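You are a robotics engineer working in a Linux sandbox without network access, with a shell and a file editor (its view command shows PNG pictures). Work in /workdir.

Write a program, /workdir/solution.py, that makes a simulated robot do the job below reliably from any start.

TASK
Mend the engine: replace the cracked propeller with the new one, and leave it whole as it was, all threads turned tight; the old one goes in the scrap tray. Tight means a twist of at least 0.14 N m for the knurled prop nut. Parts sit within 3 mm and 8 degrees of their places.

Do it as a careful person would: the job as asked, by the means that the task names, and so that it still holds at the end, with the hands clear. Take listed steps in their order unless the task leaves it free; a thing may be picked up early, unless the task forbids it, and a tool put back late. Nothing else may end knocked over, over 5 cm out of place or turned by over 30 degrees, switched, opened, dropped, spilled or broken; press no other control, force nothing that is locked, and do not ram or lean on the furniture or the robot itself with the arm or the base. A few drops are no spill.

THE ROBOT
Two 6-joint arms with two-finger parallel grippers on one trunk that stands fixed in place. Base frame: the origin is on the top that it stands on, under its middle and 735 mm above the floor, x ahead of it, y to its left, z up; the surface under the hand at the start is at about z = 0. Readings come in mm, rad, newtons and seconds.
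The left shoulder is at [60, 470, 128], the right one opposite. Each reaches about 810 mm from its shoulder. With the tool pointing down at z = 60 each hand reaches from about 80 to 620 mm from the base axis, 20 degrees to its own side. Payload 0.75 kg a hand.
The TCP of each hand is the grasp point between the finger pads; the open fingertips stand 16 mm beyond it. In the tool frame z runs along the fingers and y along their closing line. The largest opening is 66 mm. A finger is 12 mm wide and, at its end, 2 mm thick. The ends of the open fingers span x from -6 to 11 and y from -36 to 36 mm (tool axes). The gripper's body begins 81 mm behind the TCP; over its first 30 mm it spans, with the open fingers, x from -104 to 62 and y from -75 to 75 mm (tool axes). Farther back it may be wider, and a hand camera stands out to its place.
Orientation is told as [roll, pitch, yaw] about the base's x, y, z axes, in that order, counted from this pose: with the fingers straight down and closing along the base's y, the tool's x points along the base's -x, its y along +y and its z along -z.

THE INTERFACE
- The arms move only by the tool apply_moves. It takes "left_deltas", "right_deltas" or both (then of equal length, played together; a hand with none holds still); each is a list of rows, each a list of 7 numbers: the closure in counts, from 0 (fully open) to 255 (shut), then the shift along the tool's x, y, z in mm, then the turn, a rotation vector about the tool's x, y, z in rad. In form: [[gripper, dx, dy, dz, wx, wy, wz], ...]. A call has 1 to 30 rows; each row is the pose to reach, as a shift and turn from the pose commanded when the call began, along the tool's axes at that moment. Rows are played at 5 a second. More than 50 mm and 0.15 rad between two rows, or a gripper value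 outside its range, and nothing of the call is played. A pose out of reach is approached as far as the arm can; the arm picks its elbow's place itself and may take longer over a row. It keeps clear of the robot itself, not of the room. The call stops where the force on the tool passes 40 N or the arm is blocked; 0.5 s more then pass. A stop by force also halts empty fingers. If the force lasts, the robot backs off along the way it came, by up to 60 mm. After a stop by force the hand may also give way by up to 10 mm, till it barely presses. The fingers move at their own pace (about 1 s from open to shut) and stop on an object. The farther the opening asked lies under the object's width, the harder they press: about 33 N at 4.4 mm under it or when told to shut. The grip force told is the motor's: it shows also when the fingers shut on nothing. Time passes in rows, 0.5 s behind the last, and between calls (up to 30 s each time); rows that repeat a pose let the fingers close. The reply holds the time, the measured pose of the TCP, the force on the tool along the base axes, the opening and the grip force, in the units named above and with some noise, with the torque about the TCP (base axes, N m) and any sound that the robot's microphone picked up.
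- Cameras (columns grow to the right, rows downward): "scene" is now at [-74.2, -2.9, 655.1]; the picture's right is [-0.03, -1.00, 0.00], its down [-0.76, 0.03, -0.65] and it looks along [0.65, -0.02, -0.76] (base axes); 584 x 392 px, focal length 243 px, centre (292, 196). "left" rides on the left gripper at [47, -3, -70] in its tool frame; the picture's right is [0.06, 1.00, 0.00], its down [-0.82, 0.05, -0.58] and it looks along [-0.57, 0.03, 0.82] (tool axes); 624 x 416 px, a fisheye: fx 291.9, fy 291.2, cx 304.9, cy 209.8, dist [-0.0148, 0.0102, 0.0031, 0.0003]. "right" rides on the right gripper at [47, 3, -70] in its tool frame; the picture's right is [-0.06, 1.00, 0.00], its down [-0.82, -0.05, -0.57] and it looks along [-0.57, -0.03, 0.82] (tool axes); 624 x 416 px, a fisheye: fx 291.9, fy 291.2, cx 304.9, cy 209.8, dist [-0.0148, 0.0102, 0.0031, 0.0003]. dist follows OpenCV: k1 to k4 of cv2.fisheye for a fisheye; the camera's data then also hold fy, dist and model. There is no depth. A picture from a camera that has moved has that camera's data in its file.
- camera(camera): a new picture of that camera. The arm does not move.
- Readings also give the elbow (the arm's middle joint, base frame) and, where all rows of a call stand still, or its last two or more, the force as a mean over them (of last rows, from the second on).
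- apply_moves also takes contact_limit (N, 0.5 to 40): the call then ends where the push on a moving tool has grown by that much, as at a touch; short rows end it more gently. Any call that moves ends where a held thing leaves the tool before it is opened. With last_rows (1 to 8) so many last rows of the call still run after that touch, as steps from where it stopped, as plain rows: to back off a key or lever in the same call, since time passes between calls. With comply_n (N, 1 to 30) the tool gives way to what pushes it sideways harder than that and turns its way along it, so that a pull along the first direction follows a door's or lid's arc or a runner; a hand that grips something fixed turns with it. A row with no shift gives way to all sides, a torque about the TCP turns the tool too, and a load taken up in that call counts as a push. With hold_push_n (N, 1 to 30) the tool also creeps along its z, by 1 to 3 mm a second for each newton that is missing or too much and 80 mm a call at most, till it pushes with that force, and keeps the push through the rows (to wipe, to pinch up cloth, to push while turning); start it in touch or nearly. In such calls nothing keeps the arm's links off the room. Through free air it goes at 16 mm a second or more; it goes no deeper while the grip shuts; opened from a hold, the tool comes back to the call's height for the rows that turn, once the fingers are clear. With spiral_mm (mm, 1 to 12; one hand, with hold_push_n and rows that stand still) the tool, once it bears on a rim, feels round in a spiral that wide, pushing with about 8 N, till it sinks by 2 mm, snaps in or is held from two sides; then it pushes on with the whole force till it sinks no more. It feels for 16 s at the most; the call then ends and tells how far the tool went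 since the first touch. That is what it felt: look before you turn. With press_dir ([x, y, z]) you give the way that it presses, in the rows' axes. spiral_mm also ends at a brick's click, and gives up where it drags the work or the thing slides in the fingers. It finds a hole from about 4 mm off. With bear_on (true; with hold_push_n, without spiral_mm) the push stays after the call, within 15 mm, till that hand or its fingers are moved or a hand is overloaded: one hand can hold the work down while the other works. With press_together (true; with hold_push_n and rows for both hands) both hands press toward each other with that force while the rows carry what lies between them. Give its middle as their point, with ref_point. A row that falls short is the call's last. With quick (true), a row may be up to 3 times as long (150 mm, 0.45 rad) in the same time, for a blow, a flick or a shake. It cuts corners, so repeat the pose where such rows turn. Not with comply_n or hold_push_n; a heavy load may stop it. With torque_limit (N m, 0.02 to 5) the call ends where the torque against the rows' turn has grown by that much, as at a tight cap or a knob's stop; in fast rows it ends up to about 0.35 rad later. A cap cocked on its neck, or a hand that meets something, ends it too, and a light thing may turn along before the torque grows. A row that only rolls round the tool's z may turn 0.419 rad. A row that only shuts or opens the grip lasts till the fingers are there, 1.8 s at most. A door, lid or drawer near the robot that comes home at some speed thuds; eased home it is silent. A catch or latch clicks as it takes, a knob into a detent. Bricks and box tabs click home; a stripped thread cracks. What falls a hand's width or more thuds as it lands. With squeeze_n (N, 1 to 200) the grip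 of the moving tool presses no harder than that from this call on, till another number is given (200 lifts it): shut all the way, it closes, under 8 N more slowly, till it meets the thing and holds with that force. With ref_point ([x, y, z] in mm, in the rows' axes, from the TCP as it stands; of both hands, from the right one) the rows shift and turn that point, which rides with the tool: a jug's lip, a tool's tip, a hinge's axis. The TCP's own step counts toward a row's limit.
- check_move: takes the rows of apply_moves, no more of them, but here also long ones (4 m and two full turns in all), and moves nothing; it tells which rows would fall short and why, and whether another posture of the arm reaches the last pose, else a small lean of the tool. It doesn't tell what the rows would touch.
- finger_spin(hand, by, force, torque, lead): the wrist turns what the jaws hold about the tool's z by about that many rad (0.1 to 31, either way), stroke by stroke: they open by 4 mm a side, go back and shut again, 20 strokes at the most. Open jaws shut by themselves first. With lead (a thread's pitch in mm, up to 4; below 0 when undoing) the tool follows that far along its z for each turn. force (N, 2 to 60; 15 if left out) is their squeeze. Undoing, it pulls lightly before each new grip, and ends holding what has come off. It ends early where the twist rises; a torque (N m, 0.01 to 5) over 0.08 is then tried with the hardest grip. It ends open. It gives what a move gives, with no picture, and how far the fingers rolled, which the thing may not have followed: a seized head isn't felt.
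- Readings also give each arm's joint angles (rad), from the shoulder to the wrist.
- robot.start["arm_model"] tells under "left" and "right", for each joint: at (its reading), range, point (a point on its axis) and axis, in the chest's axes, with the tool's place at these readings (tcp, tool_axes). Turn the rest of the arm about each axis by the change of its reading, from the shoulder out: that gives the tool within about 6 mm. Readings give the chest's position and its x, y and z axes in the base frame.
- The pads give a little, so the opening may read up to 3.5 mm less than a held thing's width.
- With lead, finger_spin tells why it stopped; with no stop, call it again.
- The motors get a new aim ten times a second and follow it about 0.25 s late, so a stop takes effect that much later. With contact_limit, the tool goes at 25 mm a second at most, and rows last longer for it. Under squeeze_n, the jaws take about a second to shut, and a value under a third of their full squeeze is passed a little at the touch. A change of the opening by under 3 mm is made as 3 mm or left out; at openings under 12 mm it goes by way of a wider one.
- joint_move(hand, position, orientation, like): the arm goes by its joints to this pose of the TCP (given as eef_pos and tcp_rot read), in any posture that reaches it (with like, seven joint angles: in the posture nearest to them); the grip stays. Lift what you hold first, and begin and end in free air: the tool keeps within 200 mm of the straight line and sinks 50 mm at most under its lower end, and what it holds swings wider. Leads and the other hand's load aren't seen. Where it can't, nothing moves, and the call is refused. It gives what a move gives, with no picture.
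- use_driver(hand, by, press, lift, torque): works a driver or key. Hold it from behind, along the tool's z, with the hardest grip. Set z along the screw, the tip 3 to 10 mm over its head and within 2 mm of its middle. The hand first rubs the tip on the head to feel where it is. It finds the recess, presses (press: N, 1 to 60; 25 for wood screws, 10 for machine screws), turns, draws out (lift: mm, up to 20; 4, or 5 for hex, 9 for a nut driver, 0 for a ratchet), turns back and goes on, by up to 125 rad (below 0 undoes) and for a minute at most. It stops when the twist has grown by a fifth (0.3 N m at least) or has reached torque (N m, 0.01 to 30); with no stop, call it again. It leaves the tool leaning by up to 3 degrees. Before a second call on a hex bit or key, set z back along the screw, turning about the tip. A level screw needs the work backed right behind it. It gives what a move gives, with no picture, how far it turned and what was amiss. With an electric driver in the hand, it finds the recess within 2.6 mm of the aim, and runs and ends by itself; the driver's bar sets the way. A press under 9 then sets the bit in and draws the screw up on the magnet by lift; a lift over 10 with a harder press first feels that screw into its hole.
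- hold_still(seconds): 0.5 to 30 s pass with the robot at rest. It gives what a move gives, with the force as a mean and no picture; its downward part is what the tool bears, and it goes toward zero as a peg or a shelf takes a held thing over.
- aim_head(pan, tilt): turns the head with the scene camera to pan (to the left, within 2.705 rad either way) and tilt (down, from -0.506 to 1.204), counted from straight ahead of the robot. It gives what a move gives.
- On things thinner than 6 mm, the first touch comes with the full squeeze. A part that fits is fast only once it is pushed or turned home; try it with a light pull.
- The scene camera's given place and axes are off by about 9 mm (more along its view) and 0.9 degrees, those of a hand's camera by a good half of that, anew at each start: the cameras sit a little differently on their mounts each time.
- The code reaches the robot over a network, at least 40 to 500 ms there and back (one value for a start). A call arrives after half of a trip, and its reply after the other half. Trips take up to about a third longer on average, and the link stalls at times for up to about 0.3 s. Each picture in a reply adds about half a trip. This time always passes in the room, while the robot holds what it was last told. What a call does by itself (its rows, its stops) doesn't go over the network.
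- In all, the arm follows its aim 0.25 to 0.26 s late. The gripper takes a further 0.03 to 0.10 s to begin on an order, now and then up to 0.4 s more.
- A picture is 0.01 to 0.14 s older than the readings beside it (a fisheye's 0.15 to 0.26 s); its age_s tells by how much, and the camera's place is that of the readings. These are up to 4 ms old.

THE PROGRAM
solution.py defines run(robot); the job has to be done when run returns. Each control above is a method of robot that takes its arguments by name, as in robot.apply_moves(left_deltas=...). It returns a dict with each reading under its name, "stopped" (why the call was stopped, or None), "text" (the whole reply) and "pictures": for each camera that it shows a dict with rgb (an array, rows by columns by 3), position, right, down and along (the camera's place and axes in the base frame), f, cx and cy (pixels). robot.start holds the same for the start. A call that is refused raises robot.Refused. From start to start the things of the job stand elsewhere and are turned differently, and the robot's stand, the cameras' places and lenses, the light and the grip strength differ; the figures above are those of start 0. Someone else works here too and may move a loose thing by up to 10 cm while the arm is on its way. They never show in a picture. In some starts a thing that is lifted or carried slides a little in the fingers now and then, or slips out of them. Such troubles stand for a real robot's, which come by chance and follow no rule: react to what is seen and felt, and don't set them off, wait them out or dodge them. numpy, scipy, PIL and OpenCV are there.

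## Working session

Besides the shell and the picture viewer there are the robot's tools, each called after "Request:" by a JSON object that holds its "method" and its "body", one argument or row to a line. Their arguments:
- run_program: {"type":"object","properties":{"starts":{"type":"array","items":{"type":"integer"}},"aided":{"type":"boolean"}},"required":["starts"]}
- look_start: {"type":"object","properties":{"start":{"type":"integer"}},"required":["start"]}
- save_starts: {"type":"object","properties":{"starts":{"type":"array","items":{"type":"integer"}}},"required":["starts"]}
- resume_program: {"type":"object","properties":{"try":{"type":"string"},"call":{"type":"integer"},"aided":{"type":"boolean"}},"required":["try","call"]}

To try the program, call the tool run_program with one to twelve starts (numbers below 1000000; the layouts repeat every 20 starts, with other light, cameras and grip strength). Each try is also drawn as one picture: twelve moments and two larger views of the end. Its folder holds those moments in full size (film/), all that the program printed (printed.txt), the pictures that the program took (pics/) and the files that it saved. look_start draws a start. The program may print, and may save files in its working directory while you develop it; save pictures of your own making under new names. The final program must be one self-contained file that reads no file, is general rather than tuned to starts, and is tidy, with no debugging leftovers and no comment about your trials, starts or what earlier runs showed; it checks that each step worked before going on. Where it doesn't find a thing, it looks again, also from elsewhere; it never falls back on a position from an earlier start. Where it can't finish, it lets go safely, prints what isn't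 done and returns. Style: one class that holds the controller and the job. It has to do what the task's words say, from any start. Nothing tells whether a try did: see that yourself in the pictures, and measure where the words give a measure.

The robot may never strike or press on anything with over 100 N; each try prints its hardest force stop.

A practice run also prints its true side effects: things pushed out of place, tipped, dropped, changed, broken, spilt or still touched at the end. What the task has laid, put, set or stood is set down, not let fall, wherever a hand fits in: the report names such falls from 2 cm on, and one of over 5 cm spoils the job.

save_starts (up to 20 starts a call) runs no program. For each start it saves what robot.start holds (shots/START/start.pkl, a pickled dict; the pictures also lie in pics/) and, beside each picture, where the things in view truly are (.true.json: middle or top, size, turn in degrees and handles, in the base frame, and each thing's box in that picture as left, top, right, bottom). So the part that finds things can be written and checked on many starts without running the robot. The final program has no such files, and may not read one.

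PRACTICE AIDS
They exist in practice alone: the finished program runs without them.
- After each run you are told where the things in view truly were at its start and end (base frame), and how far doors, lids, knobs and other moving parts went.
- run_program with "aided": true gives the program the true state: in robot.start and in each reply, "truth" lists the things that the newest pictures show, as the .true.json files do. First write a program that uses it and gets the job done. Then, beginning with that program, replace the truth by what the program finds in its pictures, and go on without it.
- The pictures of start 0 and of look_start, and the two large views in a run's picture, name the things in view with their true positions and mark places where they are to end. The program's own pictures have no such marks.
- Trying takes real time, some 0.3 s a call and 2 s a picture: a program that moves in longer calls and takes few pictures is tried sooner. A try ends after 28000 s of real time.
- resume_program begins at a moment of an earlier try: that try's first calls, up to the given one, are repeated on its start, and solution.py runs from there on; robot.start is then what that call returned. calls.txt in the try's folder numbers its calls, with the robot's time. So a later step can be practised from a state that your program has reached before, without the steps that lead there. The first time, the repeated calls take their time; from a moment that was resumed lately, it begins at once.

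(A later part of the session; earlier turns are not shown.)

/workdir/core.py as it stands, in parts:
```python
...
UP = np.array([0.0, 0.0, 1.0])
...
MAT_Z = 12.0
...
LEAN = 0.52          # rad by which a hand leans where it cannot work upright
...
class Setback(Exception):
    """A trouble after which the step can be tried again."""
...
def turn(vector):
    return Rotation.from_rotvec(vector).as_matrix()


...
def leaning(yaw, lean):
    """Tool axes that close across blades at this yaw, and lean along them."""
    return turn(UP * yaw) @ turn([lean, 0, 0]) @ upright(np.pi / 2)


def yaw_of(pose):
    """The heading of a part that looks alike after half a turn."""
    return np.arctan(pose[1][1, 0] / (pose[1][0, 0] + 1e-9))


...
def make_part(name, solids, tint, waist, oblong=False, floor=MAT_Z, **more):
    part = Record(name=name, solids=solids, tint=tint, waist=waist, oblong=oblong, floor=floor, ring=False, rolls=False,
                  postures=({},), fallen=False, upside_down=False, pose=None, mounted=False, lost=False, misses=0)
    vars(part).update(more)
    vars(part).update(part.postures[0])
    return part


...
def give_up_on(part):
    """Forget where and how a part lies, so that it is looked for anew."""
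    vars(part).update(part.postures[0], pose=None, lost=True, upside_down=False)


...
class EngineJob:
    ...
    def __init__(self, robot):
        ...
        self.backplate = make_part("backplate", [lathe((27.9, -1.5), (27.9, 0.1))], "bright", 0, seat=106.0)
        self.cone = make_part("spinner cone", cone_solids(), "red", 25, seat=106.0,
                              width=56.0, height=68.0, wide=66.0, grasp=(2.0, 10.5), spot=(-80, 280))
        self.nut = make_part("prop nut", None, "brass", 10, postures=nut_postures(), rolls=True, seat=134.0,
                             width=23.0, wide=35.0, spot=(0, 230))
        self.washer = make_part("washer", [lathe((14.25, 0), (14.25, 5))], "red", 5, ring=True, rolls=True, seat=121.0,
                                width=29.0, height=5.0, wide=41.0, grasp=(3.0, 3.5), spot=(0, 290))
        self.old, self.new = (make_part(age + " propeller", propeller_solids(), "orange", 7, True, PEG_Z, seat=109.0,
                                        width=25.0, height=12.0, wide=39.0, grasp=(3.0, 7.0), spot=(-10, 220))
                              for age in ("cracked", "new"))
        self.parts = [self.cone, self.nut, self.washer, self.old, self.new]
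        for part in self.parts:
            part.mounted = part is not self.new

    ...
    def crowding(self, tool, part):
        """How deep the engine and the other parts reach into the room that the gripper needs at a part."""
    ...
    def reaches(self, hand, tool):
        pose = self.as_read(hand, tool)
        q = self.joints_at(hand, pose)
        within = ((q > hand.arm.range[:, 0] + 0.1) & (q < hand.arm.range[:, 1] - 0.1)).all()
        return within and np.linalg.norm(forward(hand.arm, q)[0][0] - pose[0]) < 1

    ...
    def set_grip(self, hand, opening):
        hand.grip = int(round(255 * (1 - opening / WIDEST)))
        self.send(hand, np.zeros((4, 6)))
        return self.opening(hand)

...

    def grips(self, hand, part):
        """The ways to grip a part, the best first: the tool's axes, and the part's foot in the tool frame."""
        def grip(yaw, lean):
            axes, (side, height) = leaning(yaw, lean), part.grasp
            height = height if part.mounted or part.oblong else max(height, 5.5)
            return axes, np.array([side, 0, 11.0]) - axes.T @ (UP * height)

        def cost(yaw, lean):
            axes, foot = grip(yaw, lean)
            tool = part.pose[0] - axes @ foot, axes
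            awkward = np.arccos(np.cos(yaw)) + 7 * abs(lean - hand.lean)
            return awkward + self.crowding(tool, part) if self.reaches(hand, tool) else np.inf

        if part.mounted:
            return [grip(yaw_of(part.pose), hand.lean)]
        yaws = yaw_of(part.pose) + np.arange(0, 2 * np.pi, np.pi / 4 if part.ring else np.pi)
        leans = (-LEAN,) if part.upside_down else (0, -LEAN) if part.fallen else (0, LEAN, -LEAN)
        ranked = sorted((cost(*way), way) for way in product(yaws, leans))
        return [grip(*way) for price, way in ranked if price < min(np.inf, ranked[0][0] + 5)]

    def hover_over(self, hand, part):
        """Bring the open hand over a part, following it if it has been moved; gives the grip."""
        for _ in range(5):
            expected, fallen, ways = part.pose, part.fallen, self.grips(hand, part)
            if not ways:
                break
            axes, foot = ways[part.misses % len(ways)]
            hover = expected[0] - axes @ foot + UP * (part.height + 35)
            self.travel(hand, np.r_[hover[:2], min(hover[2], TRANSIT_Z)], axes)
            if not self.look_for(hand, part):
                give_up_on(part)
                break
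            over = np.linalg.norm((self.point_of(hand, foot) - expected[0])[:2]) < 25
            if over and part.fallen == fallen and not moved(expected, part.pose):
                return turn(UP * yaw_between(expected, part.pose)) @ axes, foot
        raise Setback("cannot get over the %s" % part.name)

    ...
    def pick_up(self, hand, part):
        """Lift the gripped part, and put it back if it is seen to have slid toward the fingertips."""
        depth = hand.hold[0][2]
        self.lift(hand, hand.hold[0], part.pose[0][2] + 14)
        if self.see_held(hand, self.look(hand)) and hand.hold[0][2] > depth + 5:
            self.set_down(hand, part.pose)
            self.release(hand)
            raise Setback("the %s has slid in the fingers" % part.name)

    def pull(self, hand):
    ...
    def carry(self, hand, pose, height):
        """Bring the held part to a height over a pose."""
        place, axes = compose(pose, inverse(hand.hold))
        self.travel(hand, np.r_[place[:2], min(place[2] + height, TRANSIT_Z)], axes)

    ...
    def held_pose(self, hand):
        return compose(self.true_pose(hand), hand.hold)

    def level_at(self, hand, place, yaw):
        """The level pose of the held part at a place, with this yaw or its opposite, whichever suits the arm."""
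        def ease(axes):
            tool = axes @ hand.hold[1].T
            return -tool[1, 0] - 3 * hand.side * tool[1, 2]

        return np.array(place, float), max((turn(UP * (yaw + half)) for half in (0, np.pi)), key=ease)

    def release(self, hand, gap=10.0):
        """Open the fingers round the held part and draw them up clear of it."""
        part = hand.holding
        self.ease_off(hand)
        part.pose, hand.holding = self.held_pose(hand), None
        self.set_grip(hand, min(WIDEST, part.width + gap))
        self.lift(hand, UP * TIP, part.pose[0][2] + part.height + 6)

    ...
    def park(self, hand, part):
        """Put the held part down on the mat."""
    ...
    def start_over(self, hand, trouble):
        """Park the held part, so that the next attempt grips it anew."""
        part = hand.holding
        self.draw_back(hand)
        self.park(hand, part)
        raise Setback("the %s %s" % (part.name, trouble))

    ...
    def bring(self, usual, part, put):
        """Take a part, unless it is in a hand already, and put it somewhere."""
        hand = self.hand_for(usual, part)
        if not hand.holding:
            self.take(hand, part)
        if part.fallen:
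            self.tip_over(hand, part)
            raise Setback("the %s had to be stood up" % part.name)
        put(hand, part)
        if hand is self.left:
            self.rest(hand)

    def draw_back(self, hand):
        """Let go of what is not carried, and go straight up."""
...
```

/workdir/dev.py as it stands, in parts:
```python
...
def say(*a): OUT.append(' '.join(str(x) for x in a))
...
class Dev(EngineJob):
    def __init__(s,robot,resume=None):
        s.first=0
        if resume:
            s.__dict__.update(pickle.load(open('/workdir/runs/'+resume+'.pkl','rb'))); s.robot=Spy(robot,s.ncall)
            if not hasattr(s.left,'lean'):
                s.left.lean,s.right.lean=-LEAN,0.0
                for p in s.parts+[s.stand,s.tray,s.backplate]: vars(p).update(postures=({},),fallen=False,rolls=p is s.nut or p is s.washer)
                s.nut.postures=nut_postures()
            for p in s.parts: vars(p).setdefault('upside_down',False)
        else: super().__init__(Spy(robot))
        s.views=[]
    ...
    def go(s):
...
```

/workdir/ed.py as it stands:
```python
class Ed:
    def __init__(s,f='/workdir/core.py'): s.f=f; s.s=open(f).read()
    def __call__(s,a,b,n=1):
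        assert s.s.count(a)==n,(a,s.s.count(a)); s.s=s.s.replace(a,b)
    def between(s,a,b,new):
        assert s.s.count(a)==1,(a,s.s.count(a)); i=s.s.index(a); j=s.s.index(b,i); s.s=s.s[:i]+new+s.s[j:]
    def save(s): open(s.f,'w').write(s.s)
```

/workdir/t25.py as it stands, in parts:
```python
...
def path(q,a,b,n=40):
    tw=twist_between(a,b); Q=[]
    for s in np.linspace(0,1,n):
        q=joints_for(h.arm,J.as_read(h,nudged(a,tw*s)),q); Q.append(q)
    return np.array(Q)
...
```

Request:
{"method": "run_program", "body": {
  "starts": [400,401,402,403,404,405,406,407,408,409,410,411]
}}

```text
start 400: the program ran to its end; ended at 997 s after 793 calls; force stops 0; side effects: none; picture: runs/062_start400/film.png
truly, at the start (base frame, mm): engine stand middle [327.0, -10.0, 77.0], turned -89.0 degrees; new propeller middle [442.0, -229.0, 26.0], turned -89.0 degrees; spinner cone middle [329.0, -10.0, 140.0], turned -89.0 degrees; cracked propeller middle [329.0, -10.0, 115.0], turned -89.0 degrees; scrap tray top [457.0, 196.0, 16.0], turned -89.0 degrees; scrap tray middle [457.0, 196.0, 23.0], turned -89.0 degrees; teal project board middle [369.0, -10.0, 14.0], turned -89.0 degrees; engine leaflet middle [646.0, -109.0, 133.0], turned -90.0 degrees
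truly, at the end (base frame, mm): engine stand middle [322.0, -18.0, 77.0], turned -92.0 degrees; new propeller middle [324.0, -19.0, 115.0], turned -92.0 degrees; spinner cone middle [324.0, -19.0, 140.0], turned -91.0 degrees; cracked propeller middle [455.0, 199.0, 22.0], turned -88.0 degrees; scrap tray top [451.0, 197.0, 16.0], turned -89.0 degrees; scrap tray middle [451.0, 197.0, 23.0], turned -89.0 degrees; teal project board middle [369.0, -10.0, 14.0], turned -89.0 degrees; engine leaflet middle [646.0, -109.0, 133.0], turned -90.0 degrees; drone prop middle [296.0, 709.0, 219.0], turned -7.0 degrees
The engine is mended.

start 401: the program ran to its end; ended at 1295 s after 840 calls; force stops 0; side effects: none; picture: runs/062_start401/film.png
truly, at the start (base frame, mm): engine stand middle [328.0, -20.0, 77.0], turned -90.0 degrees; new propeller middle [440.0, -240.0, 26.0], turned -90.0 degrees; spinner cone middle [330.0, -20.0, 140.0], turned -90.0 degrees; cracked propeller middle [330.0, -20.0, 115.0], turned -90.0 degrees; scrap tray top [460.0, 185.0, 16.0], turned -90.0 degrees; teal project board middle [370.0, -20.0, 14.0], turned -90.0 degrees; scrap tray middle [460.0, 185.0, 23.0], turned -90.0 degrees; engine leaflet middle [641.0, -49.0, 133.0], turned -89.0 degrees
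truly, at the end (base frame, mm): engine stand middle [324.0, -29.0, 77.0], turned -91.0 degrees; new propeller middle [326.0, -30.0, 115.0], turned -91.0 degrees; spinner cone middle [326.0, -30.0, 140.0], turned -92.0 degrees; cracked propeller middle [458.0, 185.0, 22.0], turned -89.0 degrees; scrap tray top [455.0, 187.0, 16.0], turned -90.0 degrees; scrap tray middle [455.0, 187.0, 23.0], turned -90.0 degrees; teal project board middle [370.0, -20.0, 14.0], turned -90.0 degrees; engine leaflet middle [641.0, -49.0, 133.0], turned -89.0 degrees
Trying again: the fingers missed the prop nut
The engine is mended.

start 402: the program ran to its end; ended at 1042 s after 863 calls; force stops 0; side effects: none; picture: runs/062_start402/film.png
truly, at the start (base frame, mm): engine stand middle [328.0, -70.0, 77.0], turned -90.0 degrees; new propeller middle [440.0, -290.0, 26.0], turned -90.0 degrees; spinner cone middle [330.0, -70.0, 140.0], turned -90.0 degrees; cracked propeller middle [330.0, -70.0, 115.0], turned -90.0 degrees; scrap tray top [460.0, 135.0, 16.0], turned -90.0 degrees; teal project board middle [370.0, -70.0, 14.0], turned -90.0 degrees; scrap tray middle [460.0, 135.0, 23.0], turned -90.0 degrees; engine leaflet middle [644.0, -190.0, 133.0], turned -89.0 degrees
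truly, at the end (base frame, mm): engine stand middle [324.0, -76.0, 77.0], turned -92.0 degrees; new propeller middle [326.0, -76.0, 115.0], turned -91.0 degrees; spinner cone middle [326.0, -76.0, 140.0], turned -90.0 degrees; cracked propeller middle [458.0, 136.0, 22.0], turned -90.0 degrees; scrap tray top [454.0, 136.0, 16.0], turned -90.0 degrees; scrap tray middle [454.0, 136.0, 23.0], turned -90.0 degrees; teal project board middle [370.0, -70.0, 14.0], turned -90.0 degrees; engine leaflet middle [644.0, -190.0, 133.0], turned -89.0 degrees
The engine is mended.

start 403: the program ran to its end; ended at 1223 s after 785 calls; force stops 0; side effects: none; picture: runs/062_start403/film.png
truly, at the start (base frame, mm): engine stand middle [332.0, -56.0, 77.0], turned -89.0 degrees; new propeller middle [448.0, -274.0, 26.0], turned -89.0 degrees; spinner cone middle [334.0, -56.0, 140.0], turned -89.0 degrees; cracked propeller middle [334.0, -56.0, 115.0], turned -89.0 degrees; scrap tray top [460.0, 151.0, 16.0], turned -89.0 degrees; teal project board middle [374.0, -55.0, 14.0], turned -89.0 degrees; scrap tray middle [460.0, 151.0, 23.0], turned -89.0 degrees; engine leaflet middle [643.0, -70.0, 133.0], turned -90.0 degrees
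truly, at the end (base frame, mm): engine stand middle [332.0, -55.0, 77.0], turned -89.0 degrees; new propeller middle [420.0, -264.0, 18.0], turned -97.0 degrees; prop washer middle [378.0, -356.0, 15.0], turned -88.0 degrees; knurled prop nut middle [379.0, -294.0, 19.0], turned -112.0 degrees; spinner cone middle [299.0, -337.0, 46.0], turned -89.0 degrees; cracked propeller middle [461.0, 152.0, 22.0], turned -88.0 degrees; scrap tray top [460.0, 151.0, 16.0], turned -89.0 degrees; scrap tray middle [460.0, 151.0, 23.0], turned -89.0 degrees; teal project board middle [374.0, -55.0, 14.0], turned -89.0 degrees; engine leaflet middle [643.0, -70.0, 133.0], turned -90.0 degrees
Trying again: the new propeller slipped out of the fingers
Trying again: the fingers missed the new propeller
Trying again: the fingers do not get round the new propeller
Trying again: the fingers do not get round the new propeller
Trying again: the fingers do not get round the new propeller
Trying again: the fingers do not get round the new propeller
Trying again: the fingers do not get round the new propeller
Trying again: the fingers do not get round the new propeller
Trying again: the fingers do not get round the new propeller
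Trying again: the fingers do not get round the new propeller
Trying again: the fingers do not get round the new propeller
Trying again: the fingers do not get round the new propeller
Stopped: too many setbacks. Not done: put the new propeller on; put the washer on; put the nut on; tighten the nut; put the spinner cone on; take the hands away.

start 404: the program ran to its end; ended at 988 s after 803 calls; force stops 0; side effects: none; picture: runs/062_start404/film.png
truly, at the start (base frame, mm): engine stand middle [328.0, -20.0, 77.0], turned -90.0 degrees; new propeller middle [440.0, -240.0, 26.0], turned -90.0 degrees; spinner cone middle [330.0, -20.0, 140.0], turned -90.0 degrees; cracked propeller middle [330.0, -20.0, 115.0], turned -90.0 degrees; scrap tray top [460.0, 185.0, 16.0], turned -90.0 degrees; scrap tray middle [460.0, 185.0, 23.0], turned -90.0 degrees; teal project board middle [370.0, -20.0, 14.0], turned -90.0 degrees; engine leaflet middle [643.0, -20.0, 133.0], turned -90.0 degrees
truly, at the end (base frame, mm): engine stand middle [326.0, -24.0, 77.0], turned -89.0 degrees; new propeller middle [328.0, -25.0, 115.0], turned -89.0 degrees; spinner cone middle [328.0, -24.0, 140.0], turned -90.0 degrees; cracked propeller middle [458.0, 185.0, 22.0], turned -90.0 degrees; scrap tray top [459.0, 186.0, 16.0], turned -90.0 degrees; scrap tray middle [459.0, 186.0, 23.0], turned -90.0 degrees; teal project board middle [370.0, -20.0, 14.0], turned -90.0 degrees; engine leaflet middle [643.0, -20.0, 133.0], turned -90.0 degrees
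Trying again: the fingers missed the spinner cone
The engine is mended.

start 405: the program ran to its end; ended at 1027 s after 832 calls; force stops 0; side effects: none; picture: runs/062_start405/film.png
truly, at the start (base frame, mm): engine stand middle [328.0, -20.0, 77.0], turned -90.0 degrees; new propeller middle [440.0, -240.0, 26.0], turned -90.0 degrees; spinner cone middle [330.0, -20.0, 140.0], turned -90.0 degrees; cracked propeller middle [330.0, -20.0, 115.0], turned -90.0 degrees; scrap tray top [460.0, 185.0, 16.0], turned -90.0 degrees; scrap tray middle [460.0, 185.0, 23.0], turned -90.0 degrees; teal project board middle [370.0, -20.0, 14.0], turned -90.0 degrees; engine leaflet middle [639.0, -38.0, 133.0], turned -91.0 degrees
truly, at the end (base frame, mm): engine stand middle [321.0, -31.0, 77.0], turned -94.0 degrees; new propeller middle [324.0, -31.0, 115.0], turned -94.0 degrees; spinner cone middle [323.0, -31.0, 140.0], turned -94.0 degrees; cracked propeller middle [459.0, 186.0, 22.0], turned -88.0 degrees; scrap tray top [455.0, 187.0, 16.0], turned -89.0 degrees; scrap tray middle [455.0, 187.0, 23.0], turned -89.0 degrees; teal project board middle [370.0, -20.0, 14.0], turned -90.0 degrees; engine leaflet middle [639.0, -38.0, 133.0], turned -91.0 degrees
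Trying again: the washer has been moved
The engine is mended.

start 406: the program ran to its end; ended at 1130 s after 849 calls; force stops 0; side effects: none; picture: runs/062_start406/film.png
truly, at the start (base frame, mm): engine stand middle [328.0, -20.0, 77.0], turned -90.0 degrees; new propeller middle [440.0, -240.0, 26.0], turned -90.0 degrees; spinner cone middle [330.0, -20.0, 140.0], turned -90.0 degrees; cracked propeller middle [330.0, -20.0, 115.0], turned -90.0 degrees; scrap tray top [460.0, 185.0, 16.0], turned -90.0 degrees; teal project board middle [370.0, -20.0, 14.0], turned -90.0 degrees; scrap tray middle [460.0, 185.0, 23.0], turned -90.0 degrees; engine leaflet middle [643.0, -20.0, 133.0], turned -90.0 degrees
truly, at the end (base frame, mm): engine stand middle [323.0, -33.0, 77.0], turned -93.0 degrees; new propeller middle [324.0, -33.0, 115.0], turned -93.0 degrees; spinner cone middle [325.0, -33.0, 140.0], turned -93.0 degrees; cracked propeller middle [461.0, 185.0, 22.0], turned -91.0 degrees; scrap tray top [458.0, 187.0, 16.0], turned -90.0 degrees; scrap tray middle [458.0, 187.0, 23.0], turned -90.0 degrees; teal project board middle [370.0, -20.0, 14.0], turned -90.0 degrees; engine leaflet middle [643.0, -20.0, 133.0], turned -90.0 degrees
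The engine is mended.

start 407: the program ran to its end; ended at 1327 s after 918 calls; force stops 0; side effects: none; picture: runs/062_start407/film.png
truly, at the start (base frame, mm): engine stand middle [328.0, -19.0, 77.0], turned -91.0 degrees; new propeller middle [437.0, -241.0, 26.0], turned -91.0 degrees; spinner cone middle [330.0, -19.0, 140.0], turned -91.0 degrees; cracked propeller middle [330.0, -19.0, 115.0], turned -91.0 degrees; scrap tray top [464.0, 184.0, 16.0], turned -91.0 degrees; teal project board middle [370.0, -20.0, 14.0], turned -91.0 degrees; scrap tray middle [464.0, 184.0, 23.0], turned -91.0 degrees; engine leaflet middle [643.0, -20.0, 133.0], turned -90.0 degrees
truly, at the end (base frame, mm): engine stand middle [326.0, -22.0, 77.0], turned -92.0 degrees; new propeller middle [328.0, -22.0, 115.0], turned -92.0 degrees; spinner cone middle [328.0, -22.0, 140.0], turned -91.0 degrees; cracked propeller middle [464.0, 182.0, 22.0], turned -90.0 degrees; scrap tray top [465.0, 183.0, 16.0], turned -90.0 degrees; scrap tray middle [465.0, 183.0, 23.0], turned -90.0 degrees; teal project board middle [370.0, -20.0, 14.0], turned -91.0 degrees; engine leaflet middle [643.0, -20.0, 133.0], turned -90.0 degrees
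Trying again: the spinner cone has been moved
The engine is mended.

start 408: the program ran to its end; ended at 1230 s after 822 calls; force stops 0; side effects: none; picture: runs/062_start408/film.png
truly, at the start (base frame, mm): engine stand middle [329.0, -30.0, 77.0], turned -89.0 degrees; new propeller middle [445.0, -248.0, 26.0], turned -89.0 degrees; spinner cone middle [331.0, -30.0, 140.0], turned -89.0 degrees; cracked propeller middle [331.0, -30.0, 115.0], turned -89.0 degrees; scrap tray top [456.0, 177.0, 16.0], turned -89.0 degrees; teal project board middle [371.0, -29.0, 14.0], turned -89.0 degrees; scrap tray middle [456.0, 177.0, 23.0], turned -89.0 degrees; engine leaflet middle [643.0, -10.0, 133.0], turned -91.0 degrees
truly, at the end (base frame, mm): engine stand middle [326.0, -36.0, 77.0], turned -90.0 degrees; new propeller middle [328.0, -37.0, 115.0], turned -90.0 degrees; spinner cone middle [328.0, -36.0, 140.0], turned -91.0 degrees; cracked propeller middle [454.0, 178.0, 22.0], turned -88.0 degrees; scrap tray top [452.0, 178.0, 16.0], turned -89.0 degrees; scrap tray middle [452.0, 178.0, 23.0], turned -89.0 degrees; teal project board middle [371.0, -29.0, 14.0], turned -89.0 degrees; engine leaflet middle [643.0, -10.0, 133.0], turned -91.0 degrees
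The engine is mended.

start 409: the program ran to its end; ended at 1058 s after 838 calls; force stops 0; side effects: none; picture: runs/062_start409/film.png
truly, at the start (base frame, mm): engine stand middle [329.0, -20.0, 77.0], turned -89.0 degrees; new propeller middle [445.0, -238.0, 26.0], turned -89.0 degrees; spinner cone middle [331.0, -20.0, 140.0], turned -89.0 degrees; cracked propeller middle [331.0, -20.0, 115.0], turned -89.0 degrees; scrap tray top [457.0, 187.0, 16.0], turned -89.0 degrees; scrap tray middle [457.0, 187.0, 23.0], turned -89.0 degrees; teal project board middle [371.0, -20.0, 14.0], turned -89.0 degrees; engine leaflet middle [643.0, -20.0, 133.0], turned -90.0 degrees
truly, at the end (base frame, mm): engine stand middle [328.0, -23.0, 77.0], turned -90.0 degrees; new propeller middle [331.0, -23.0, 115.0], turned -91.0 degrees; spinner cone middle [330.0, -23.0, 140.0], turned -89.0 degrees; cracked propeller middle [459.0, 186.0, 22.0], turned -89.0 degrees; scrap tray top [455.0, 188.0, 16.0], turned -89.0 degrees; scrap tray middle [455.0, 188.0, 23.0], turned -89.0 degrees; teal project board middle [371.0, -20.0, 14.0], turned -89.0 degrees; engine leaflet middle [643.0, -20.0, 133.0], turned -90.0 degrees
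The engine is mended.

start 410: the program ran to its end; ended at 1130 s after 782 calls; force stops 0; side effects: none; picture: runs/062_start410/film.png
truly, at the start (base frame, mm): engine stand middle [328.0, -20.0, 77.0], turned -90.0 degrees; new propeller middle [440.0, -240.0, 26.0], turned -90.0 degrees; spinner cone middle [330.0, -20.0, 140.0], turned -90.0 degrees; cracked propeller middle [330.0, -20.0, 115.0], turned -90.0 degrees; scrap tray top [460.0, 185.0, 16.0], turned -90.0 degrees; teal project board middle [370.0, -20.0, 14.0], turned -90.0 degrees; scrap tray middle [460.0, 185.0, 23.0], turned -90.0 degrees; engine leaflet middle [638.0, -37.0, 133.0], turned -91.0 degrees
truly, at the end (base frame, mm): engine stand middle [325.0, -26.0, 77.0], turned -92.0 degrees; new propeller middle [328.0, -25.0, 115.0], turned -92.0 degrees; spinner cone middle [327.0, -26.0, 140.0], turned -92.0 degrees; cracked propeller middle [461.0, 185.0, 22.0], turned -90.0 degrees; scrap tray top [462.0, 186.0, 16.0], turned -90.0 degrees; scrap tray middle [462.0, 186.0, 23.0], turned -90.0 degrees; teal project board middle [370.0, -20.0, 14.0], turned -90.0 degrees; engine leaflet middle [638.0, -37.0, 133.0], turned -91.0 degrees
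The engine is mended.

start 411: the program ran to its end; ended at 1166 s after 800 calls; force stops 0; side effects: none; picture: runs/062_start411/film.png
truly, at the start (base frame, mm): engine stand middle [328.0, -70.0, 77.0], turned -90.0 degrees; new propeller middle [440.0, -290.0, 26.0], turned -90.0 degrees; spinner cone middle [330.0, -70.0, 140.0], turned -90.0 degrees; cracked propeller middle [330.0, -70.0, 115.0], turned -90.0 degrees; scrap tray top [460.0, 135.0, 16.0], turned -90.0 degrees; teal project board middle [370.0, -70.0, 14.0], turned -90.0 degrees; scrap tray middle [460.0, 135.0, 23.0], turned -90.0 degrees; engine leaflet middle [638.0, -63.0, 133.0], turned -91.0 degrees
truly, at the end (base frame, mm): engine stand middle [324.0, -75.0, 77.0], turned -90.0 degrees; new propeller middle [326.0, -75.0, 115.0], turned -90.0 degrees; spinner cone middle [326.0, -75.0, 140.0], turned -89.0 degrees; cracked propeller middle [461.0, 136.0, 22.0], turned -89.0 degrees; scrap tray top [460.0, 136.0, 16.0], turned -90.0 degrees; scrap tray middle [460.0, 136.0, 23.0], turned -90.0 degrees; teal project board middle [370.0, -70.0, 14.0], turned -90.0 degrees; engine leaflet middle [638.0, -63.0, 133.0], turned -91.0 degrees
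The engine is mended.
```

View /workdir/runs/062_start403/film.png

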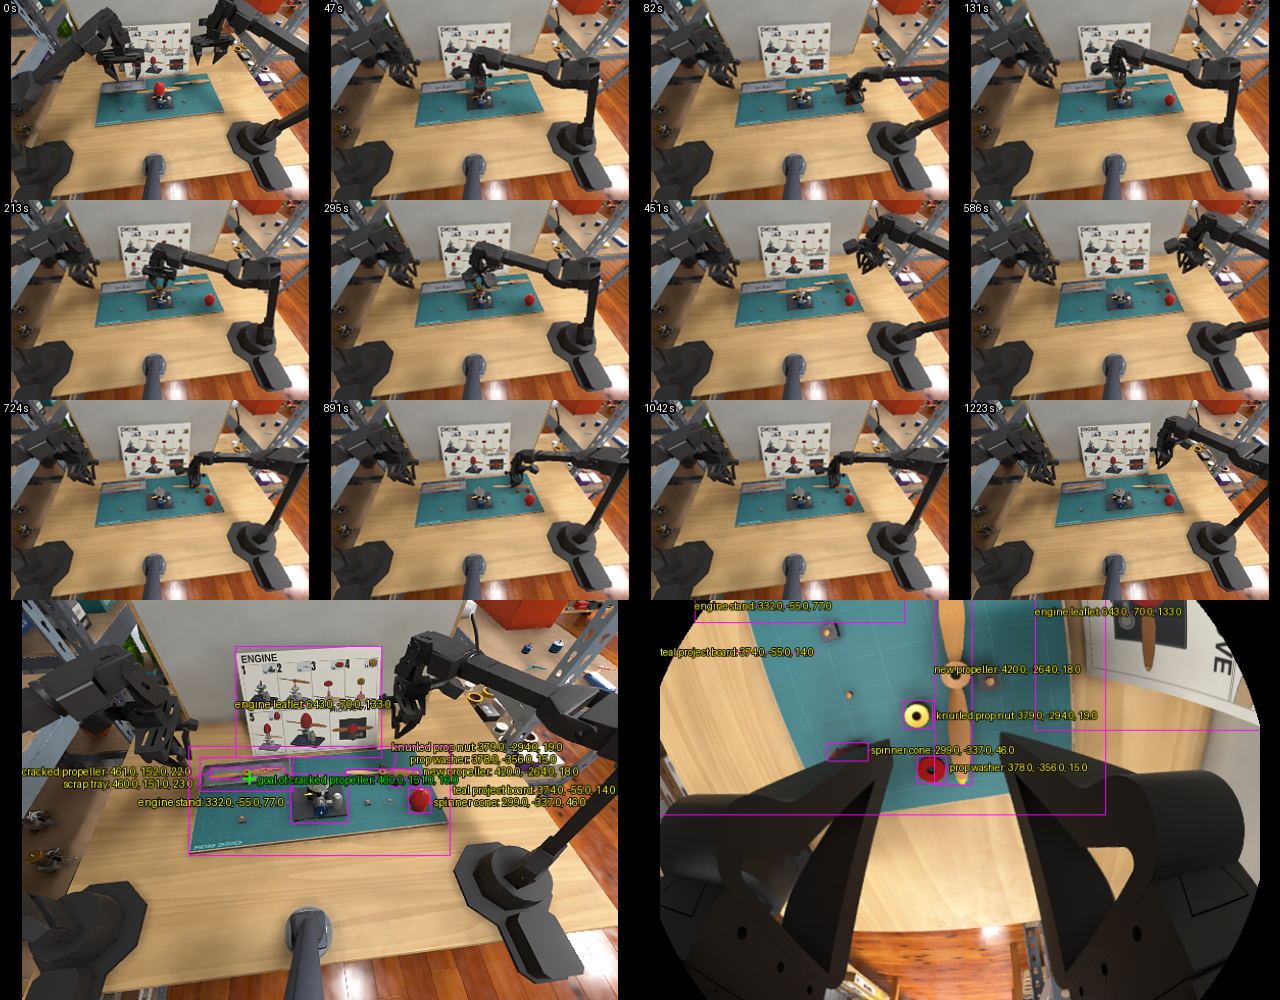

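```bash
cd /workdir; ls runs/062_start403 runs/062_start403/pics | head -12; ls runs/062_start403/pics | tail -50 | tr '\n' ' '; grep -c . runs/062_start403/calls.txt; grep camera runs/062_start403/calls.txt | tail -45 | awk '{printf "%s(%s) ",$1,$2}'
```

```text
runs/062_start403:
calls.txt
film
film.png
pics
printed.txt
solution.py

runs/062_start403/pics:
000_left.json
000_left.png
000_right.json
269_right.json 269_right.png 295_right.json 295_right.png 317_right.json 317_right.png 322_left.json 322_left.png 323_left.json 323_left.png 328_left.json 328_left.png 365_left.json 365_left.png 366_left.json 366_left.png 413_left.json 413_left.png 421_right.json 421_right.png 436_right.json 436_right.png 458_right.json 458_right.png 462_right.json 462_right.png 478_right.json 478_right.png 497_right.json 497_right.png 501_right.json 501_right.png 534_right.json 534_right.png 572_right.json 572_right.png 605_right.json 605_right.png 643_right.json 643_right.png 678_right.json 678_right.png 716_right.json 716_right.png 749_right.json 749_right.png 785_right.json 785_right.png 819_right.json 819_right.png 785
75(113.2) 80(121.9) 94(139.9) 97(145.4) 101(154.9) 110(170.7) 115(181.3) 120(191.8) 125(202.4) 130(212.9) 135(223.4) 145(240.5) 152(253.7) 158(265.5) 164(277.3) 169(288.2) 174(298.7) 181(309.9) 200(339.6) 223(370.9) 229(381.3) 253(418.2) 274(446.6) 278(453.2) 279(453.8) 284(462.3) 319(513.8) 320(514.5) 365(578.6) 372(590.6) 387(610.0) 408(642.0) 412(648.5) 427(668.1) 445(696.5) 449(703.0) 481(752.9) 517(808.3) 549(858.6) 586(915.8) 620(968.2) 657(1025.5) 689(1076.0) 724(1130.4) 757(1182.2) 
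```

```bash
cd /workdir && for d in runs/*_start*; do [ -f $d/printed.txt ] && grep -h 'slipped\|has slid' $d/printed.txt | sort -u | sed "s|^|$(basename $d) |"; done | sed 's/Trying again: //' | awk '{printf "%s; ",$0} END{print ""}'; ls -d runs/*_start* | sed 's/.*start//' | sort -u | wc -l; python3 - <<'X'
import cv2,numpy as np
d='/workdir/runs/062_start403/pics/'
ims=[cv2.imread(d+n+'_right.png')[::-1,::-1] for n in('436','458','462','478','497','501')]
ims=[np.ascontiguousarray(i[:,110:530]) for i in ims]
cv2.imwrite('/tmp/m.png',np.vstack([np.hstack(ims[:3]),np.hstack(ims[3:])]))
X
```

```text
029_start105 the spinner cone slipped out of the fingers; 029_start106 the cracked propeller slipped out of the fingers; 029_start106 the new propeller slipped out of the fingers; 029_start106 the spinner cone slipped out of the fingers; 029_start107 the prop nut slipped out of the fingers; 029_start108 the new propeller slipped out of the fingers; 029_start109 the washer slipped out of the fingers; 029_start110 the prop nut slipped out of the fingers; 033_start105 the prop nut slipped out of the fingers; 033_start105 the spinner cone slipped out of the fingers; 033_start105 the washer slipped out of the fingers; 033_start107 the cracked propeller slipped out of the fingers; 033_start107 the new propeller slipped out of the fingers; 033_start107 the prop nut slipped out of the fingers; 033_start107 the washer slipped out of the fingers; 037_start305 the prop nut slipped out of the fingers; 044_start214 the new propeller has slid in the fingers; 044_start214 the prop nut has slid in the fingers; 044_start214 the spinner cone has slid in the fingers; 044_start215 the new propeller has slid in the fingers; 044_start215 the prop nut has slid in the fingers; 044_start215 the spinner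 cone has slid in the fingers; 044_start216 the new propeller has slid in the fingers; 044_start216 the prop nut has slid in the fingers; 044_start216 the prop nut slipped out of the fingers; 044_start216 the spinner cone has slid in the fingers; 045_start221 The right hand is not clear: the spinner cone slipped out of the fingers.; 051_start233 the prop nut slipped out of the fingers; 051_start236 the prop nut slipped out of the fingers; 059_start233     raise Setback("the %s slipped out of the fingers" % part.name); 059_start233 core.Setback: the prop nut slipped out of the fingers; 062_start403 the new propeller slipped out of the fingers; 
117
```

View /tmp/m.png

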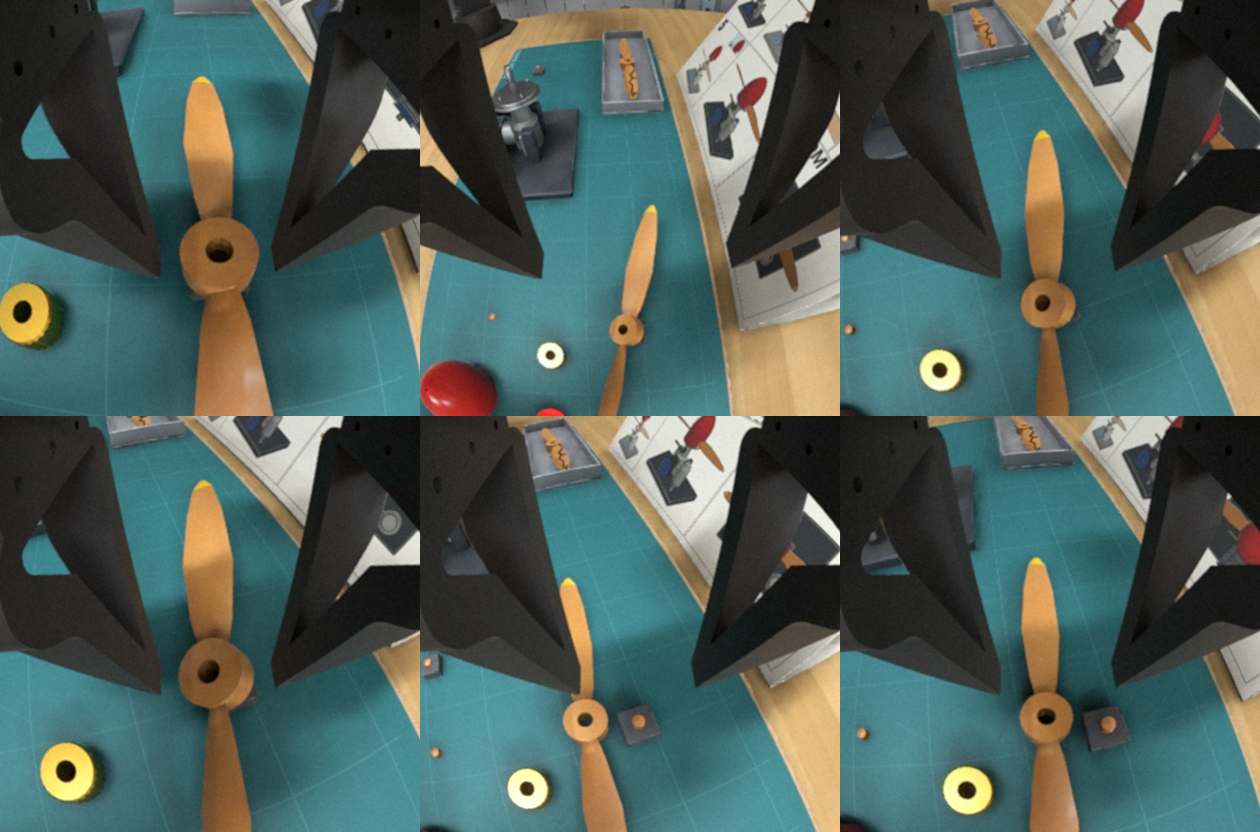

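```bash
cd /workdir && cat > /tmp/e.py <<'X'
import sys; sys.path.insert(0,'/workdir')
from ed import Ed
rep=Ed()
rep('''postures=({},), fallen=False, upside_down=False, pose=None, mounted=False, lost=False, misses=0)''',
    '''handles=(0,), postures=({},), fallen=False, upside_down=False, pose=None, mounted=False, lost=False,
                  misses=0)''')
rep('''width=25.0, height=12.0, wide=39.0, grasp=(3.0, 7.0), spot=(-10, 220))
''','''width=25.0, height=12.0, wide=39.0, grasp=(3.0, 7.0), spot=(-10, 220),
                                        handles=(0, 55, -55))
''')
rep.between('''    def grips(self, hand, part):''','''    def hover_over(''','''    def grips(self, hand, part):
        """The ways to grip a part, the best first: the tool's axes, and the part's foot in the tool frame."""
        def grip(yaw, lean, handle):
            axes, (side, height) = leaning(yaw, lean), part.grasp
            height = height if part.mounted or part.oblong else max(height, 5.5)
            return axes, np.array([side, 0, 11.0]) - axes.T @ turn(UP * yaw) @ [0, handle, height]

        def cost(yaw, lean, handle):
            axes, foot = grip(yaw, lean, handle)
            tool = part.pose[0] - axes @ foot, axes
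            awkward = np.arccos(np.cos(yaw)) + 7 * abs(lean - hand.lean) + 2.5 * (handle != 0)
            return awkward + self.crowding(tool, part) if self.reaches(hand, tool) else np.inf

        if part.mounted:
            return [grip(yaw_of(part.pose), hand.lean, 0)]
        yaws = yaw_of(part.pose) + np.arange(0, 2 * np.pi, np.pi / 4 if part.ring else np.pi)
        leans = (-LEAN,) if part.upside_down else (0, -LEAN) if part.fallen else (0, LEAN, -LEAN)
        ranked = sorted((cost(*way), way) for way in product(yaws, leans, part.handles))
        return [grip(*way) for price, way in ranked if price < min(np.inf, ranked[0][0] + 5)]

''')
rep('''        self.release(hand)
        part.pose = np.r_[part.pose[0][:2], MAT_Z], turn(UP * yaw_of(part.pose))
''','''        self.release(hand)
        part.pose, part.misses = (np.r_[part.pose[0][:2], MAT_Z], turn(UP * yaw_of(part.pose))), 0
''')
rep('''            raise Setback("the %s had to be stood up" % part.name)
''','''            raise Setback("the %s had to be stood up" % part.name)
        if np.linalg.norm(hand.hold[0]) > 45:
            self.start_over(hand, "had to be taken by a blade")
''')
rep.save()
rep=Ed('/workdir/dev.py')
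rep('''            for p in s.parts: vars(p).setdefault('upside_down',False)
''','''            for p in s.parts: vars(p).setdefault('upside_down',False); vars(p).setdefault('handles',(0,55,-55) if 'propeller' in p.name else (0,))
''')
rep.save()
X
python3 /tmp/e.py; awk 'length>120' core.py
cat > exp21.py <<'X'
import sys; sys.path.insert(0,'/workdir')
from dev import *
class Exp(Dev):
    N=6
    def drop(s,h,p):
        rng=s.rng
        say('GOT',p.name,h.hold[0],np.degrees(s.held_pose(h)[1][:2,2]))
        if s.left_drops==0: return s.park(h,p)
        s.left_drops-=1
        home=np.array([70,-220.]); t=rng.choice([0,0,0,rng.uniform(0.05,0.5)])
        xy=home+(np.array([-40,0])-home)*t+rng.normal(0,2.5,2)
        z=rng.uniform(50,175) if t==0 else 178
        s.carry(h,s.level_at(h,np.r_[xy,z],0),0)
        say('DROP',xy,z); h.holding=None; s.set_grip(h,p.width+8); give_up_on(p); s.draw_back(h)
    def steps(s):
        s.rng=np.random.default_rng(int(abs(s.now['left_eef_pos'][0]*10+s.now['right_force'][1]*1000+s.now['left_force'][2]*77))); s.left_drops=s.N
        return [('survey',s.survey)]+[('drop %d'%i,lambda: s.bring(s.right,s.new,s.drop)) for i in range(s.N+1)]
X
cat > solution.py <<'X'
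import sys; sys.path.insert(0,'/workdir')
from exp21 import *
def run(robot):
    Exp(robot).go()
X
```

```text
(no output)
```

Request:
{"method": "run_program", "body": {
  "starts": [240,241,242,243],
  "aided": true
}}

```text
start 240: the program ran to its end; ended at 201 s after 180 calls; force stops 0; side effects: en cone is still touched; picture: runs/063_start240/film.png
truly, at the start (base frame, mm): engine stand middle [327.0, -10.0, 77.0], turned -89.0 degrees; new propeller middle [442.0, -229.0, 26.0], turned -89.0 degrees; spinner cone middle [329.0, -10.0, 140.0], turned -89.0 degrees; cracked propeller middle [329.0, -10.0, 115.0], turned -89.0 degrees; scrap tray top [457.0, 196.0, 16.0], turned -89.0 degrees; teal project board middle [369.0, -10.0, 14.0], turned -89.0 degrees; scrap tray middle [457.0, 196.0, 23.0], turned -89.0 degrees; engine leaflet middle [646.0, -109.0, 133.0], turned -90.0 degrees
truly, at the end (base frame, mm): engine stand middle [327.0, -11.0, 77.0], turned -89.0 degrees; new propeller middle [420.0, -214.0, 18.0], turned -104.0 degrees; spinner cone middle [329.0, -11.0, 140.0], turned -90.0 degrees; cracked propeller middle [329.0, -11.0, 115.0], turned -89.0 degrees; scrap tray top [457.0, 196.0, 16.0], turned -89.0 degrees; teal project board middle [369.0, -10.0, 14.0], turned -89.0 degrees; scrap tray middle [457.0, 196.0, 23.0], turned -89.0 degrees; engine leaflet middle [646.0, -109.0, 133.0], turned -90.0 degrees; drone prop middle [296.0, 709.0, 219.0], turned -7.0 degrees
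Trying again: the fingers do not get round the new propeller
Trying again: the right arm was stopped: stopped in row 3 (right hand): the held thing left the tool; the commanded pose is now the measured one
Trying again: the fingers do not get round the new propeller
Trying again: the right arm was stopped: stopped in row 3 (right hand): the held thing left the tool; the commanded pose is now the measured one
Trying again: the fingers do not get round the new propeller
Trying again: the fingers do not get round the new propeller
Trying again: the fingers do not get round the new propeller
Trying again: the fingers do not get round the new propeller
Trying again: the right arm was stopped: stopped in row 3 (right hand): the held thing left the tool; the commanded pose is now the measured one
Trying again: the fingers do not get round the new propeller
Trying again: the right arm was stopped: stopped in row 3 (right hand): the held thing left the tool; the commanded pose is now the measured one
Trying again: the fingers do not get round the new propeller
Stopped: too many setbacks. Not done: drop 1; drop 2; drop 3; drop 4; drop 5; drop 6.
The right hand is not clear: the right arm was stopped: stopped in row 3 (right hand): the held thing left the tool; the commanded pose is now the measured one.

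start 241: the program ran to its end; ended at 234 s after 175 calls; force stops 0; side effects: none; picture: runs/063_start241/film.png
truly, at the start (base frame, mm): engine stand middle [328.0, -20.0, 77.0], turned -90.0 degrees; new propeller middle [440.0, -240.0, 26.0], turned -90.0 degrees; spinner cone middle [330.0, -20.0, 140.0], turned -90.0 degrees; cracked propeller middle [330.0, -20.0, 115.0], turned -90.0 degrees; scrap tray top [460.0, 185.0, 16.0], turned -90.0 degrees; teal project board middle [370.0, -20.0, 14.0], turned -90.0 degrees; scrap tray middle [460.0, 185.0, 23.0], turned -90.0 degrees; engine leaflet middle [641.0, -49.0, 133.0], turned -89.0 degrees
truly, at the end (base frame, mm): engine stand middle [328.0, -21.0, 77.0], turned -90.0 degrees; new propeller middle [402.0, -165.0, 18.0], turned -90.0 degrees; spinner cone middle [330.0, -21.0, 140.0], turned -102.0 degrees; cracked propeller middle [330.0, -21.0, 115.0], turned -90.0 degrees; scrap tray top [460.0, 185.0, 16.0], turned -90.0 degrees; teal project board middle [370.0, -20.0, 14.0], turned -90.0 degrees; scrap tray middle [460.0, 185.0, 23.0], turned -90.0 degrees; engine leaflet middle [641.0, -49.0, 133.0], turned -89.0 degrees; drone prop middle [296.0, 709.0, 219.0], turned -7.0 degrees
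Trying again: the fingers do not get round the new propeller
Trying again: the fingers do not get round the new propeller
Trying again: the fingers do not get round the new propeller
Trying again: the right arm was stopped: stopped in row 3 (right hand): the held thing left the tool; the commanded pose is now the measured one
Trying again: the fingers do not get round the new propeller
Trying again: the right arm was stopped: stopped in row 3 (right hand): the held thing left the tool; the commanded pose is now the measured one
Trying again: the fingers do not get round the new propeller
Trying again: the fingers do not get round the new propeller
Trying again: the fingers do not get round the new propeller
Trying again: the right arm was stopped: stopped in row 3 (right hand): the held thing left the tool; the commanded pose is now the measured one
Trying again: the fingers do not get round the new propeller
Trying again: the right arm was stopped: stopped in row 1 (right hand): the held thing left the tool; the commanded pose is now the measured one
Stopped: too many setbacks. Not done: drop 1; drop 2; drop 3; drop 4; drop 5; drop 6.

start 242: the program ran to its end; ended at 303 s after 235 calls; force stops 0; side effects: none; picture: runs/063_start242/film.png
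truly, at the start (base frame, mm): engine stand middle [328.0, -70.0, 77.0], turned -90.0 degrees; new propeller middle [440.0, -290.0, 26.0], turned -90.0 degrees; spinner cone middle [330.0, -70.0, 140.0], turned -90.0 degrees; cracked propeller middle [330.0, -70.0, 115.0], turned -90.0 degrees; scrap tray top [460.0, 135.0, 16.0], turned -90.0 degrees; teal project board middle [370.0, -70.0, 14.0], turned -90.0 degrees; scrap tray middle [460.0, 135.0, 23.0], turned -90.0 degrees; engine leaflet middle [644.0, -190.0, 133.0], turned -89.0 degrees
truly, at the end (base frame, mm): engine stand middle [328.0, -70.0, 77.0], turned -90.0 degrees; new propeller middle [410.0, -290.0, 25.0], turned -91.0 degrees; spinner cone middle [330.0, -70.0, 140.0], turned -92.0 degrees; cracked propeller middle [330.0, -70.0, 115.0], turned -90.0 degrees; scrap tray top [460.0, 135.0, 16.0], turned -90.0 degrees; teal project board middle [370.0, -70.0, 14.0], turned -90.0 degrees; scrap tray middle [460.0, 135.0, 23.0], turned -90.0 degrees; engine leaflet middle [644.0, -190.0, 133.0], turned -89.0 degrees
Trying again: the fingers missed the new propeller
Trying again: the fingers do not get round the new propeller
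Trying again: the fingers missed the new propeller
Trying again: cannot get over the new propeller
Trying again: the fingers do not get round the new propeller
Trying again: the right arm was stopped: stopped in row 3 (right hand): the held thing left the tool; the commanded pose is now the measured one
Trying again: the fingers do not get round the new propeller
Trying again: the right arm was stopped: stopped in row 3 (right hand): the held thing left the tool; the commanded pose is now the measured one
Trying again: the fingers do not get round the new propeller
Trying again: the right arm was stopped: stopped in row 3 (right hand): the held thing left the tool; the commanded pose is now the measured one
Trying again: the fingers do not get round the new propeller
Trying again: the right arm was stopped: stopped in row 3 (right hand): the held thing left the tool; the commanded pose is now the measured one
Stopped: too many setbacks. Not done: drop 1; drop 2; drop 3; drop 4; drop 5; drop 6.

start 243: the program ran to its end; ended at 466 s after 369 calls; force stops 0; side effects: none; picture: runs/063_start243/film.png
truly, at the start (base frame, mm): engine stand middle [332.0, -56.0, 77.0], turned -89.0 degrees; new propeller middle [448.0, -274.0, 26.0], turned -89.0 degrees; spinner cone middle [334.0, -56.0, 140.0], turned -89.0 degrees; cracked propeller middle [334.0, -56.0, 115.0], turned -89.0 degrees; scrap tray top [460.0, 151.0, 16.0], turned -89.0 degrees; teal project board middle [374.0, -55.0, 14.0], turned -89.0 degrees; scrap tray middle [460.0, 151.0, 23.0], turned -89.0 degrees; engine leaflet middle [643.0, -70.0, 133.0], turned -90.0 degrees
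truly, at the end (base frame, mm): engine stand middle [332.0, -56.0, 77.0], turned -89.0 degrees; new propeller middle [477.0, -279.0, 25.0], turned -45.0 degrees; spinner cone middle [334.0, -56.0, 140.0], turned -90.0 degrees; cracked propeller middle [334.0, -56.0, 115.0], turned -89.0 degrees; scrap tray top [460.0, 151.0, 16.0], turned -89.0 degrees; teal project board middle [374.0, -55.0, 14.0], turned -89.0 degrees; scrap tray middle [460.0, 151.0, 23.0], turned -89.0 degrees; engine leaflet middle [643.0, -70.0, 133.0], turned -90.0 degrees; drone prop middle [296.0, 659.0, 219.0], turned -7.0 degrees; drone prop middle [410.0, 664.0, 219.0], turned 1.0 degrees
Trying again: the fingers do not get round the new propeller
Trying again: the fingers do not get round the new propeller
Trying again: the fingers missed the new propeller
Trying again: cannot get over the new propeller
Trying again: the fingers missed the new propeller
Trying again: cannot get over the new propeller
Trying again: the fingers missed the new propeller
Trying again: cannot get over the new propeller
Trying again: the fingers do not get round the new propeller
Trying again: the right arm was stopped: stopped in row 3 (right hand): the held thing left the tool; the commanded pose is now the measured one
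Trying again: the fingers do not get round the new propeller
Trying again: the right arm was stopped: stopped in row 3 (right hand): the held thing left the tool; the commanded pose is now the measured one
Stopped: too many setbacks. Not done: drop 1; drop 2; drop 3; drop 4; drop 5; drop 6.
```

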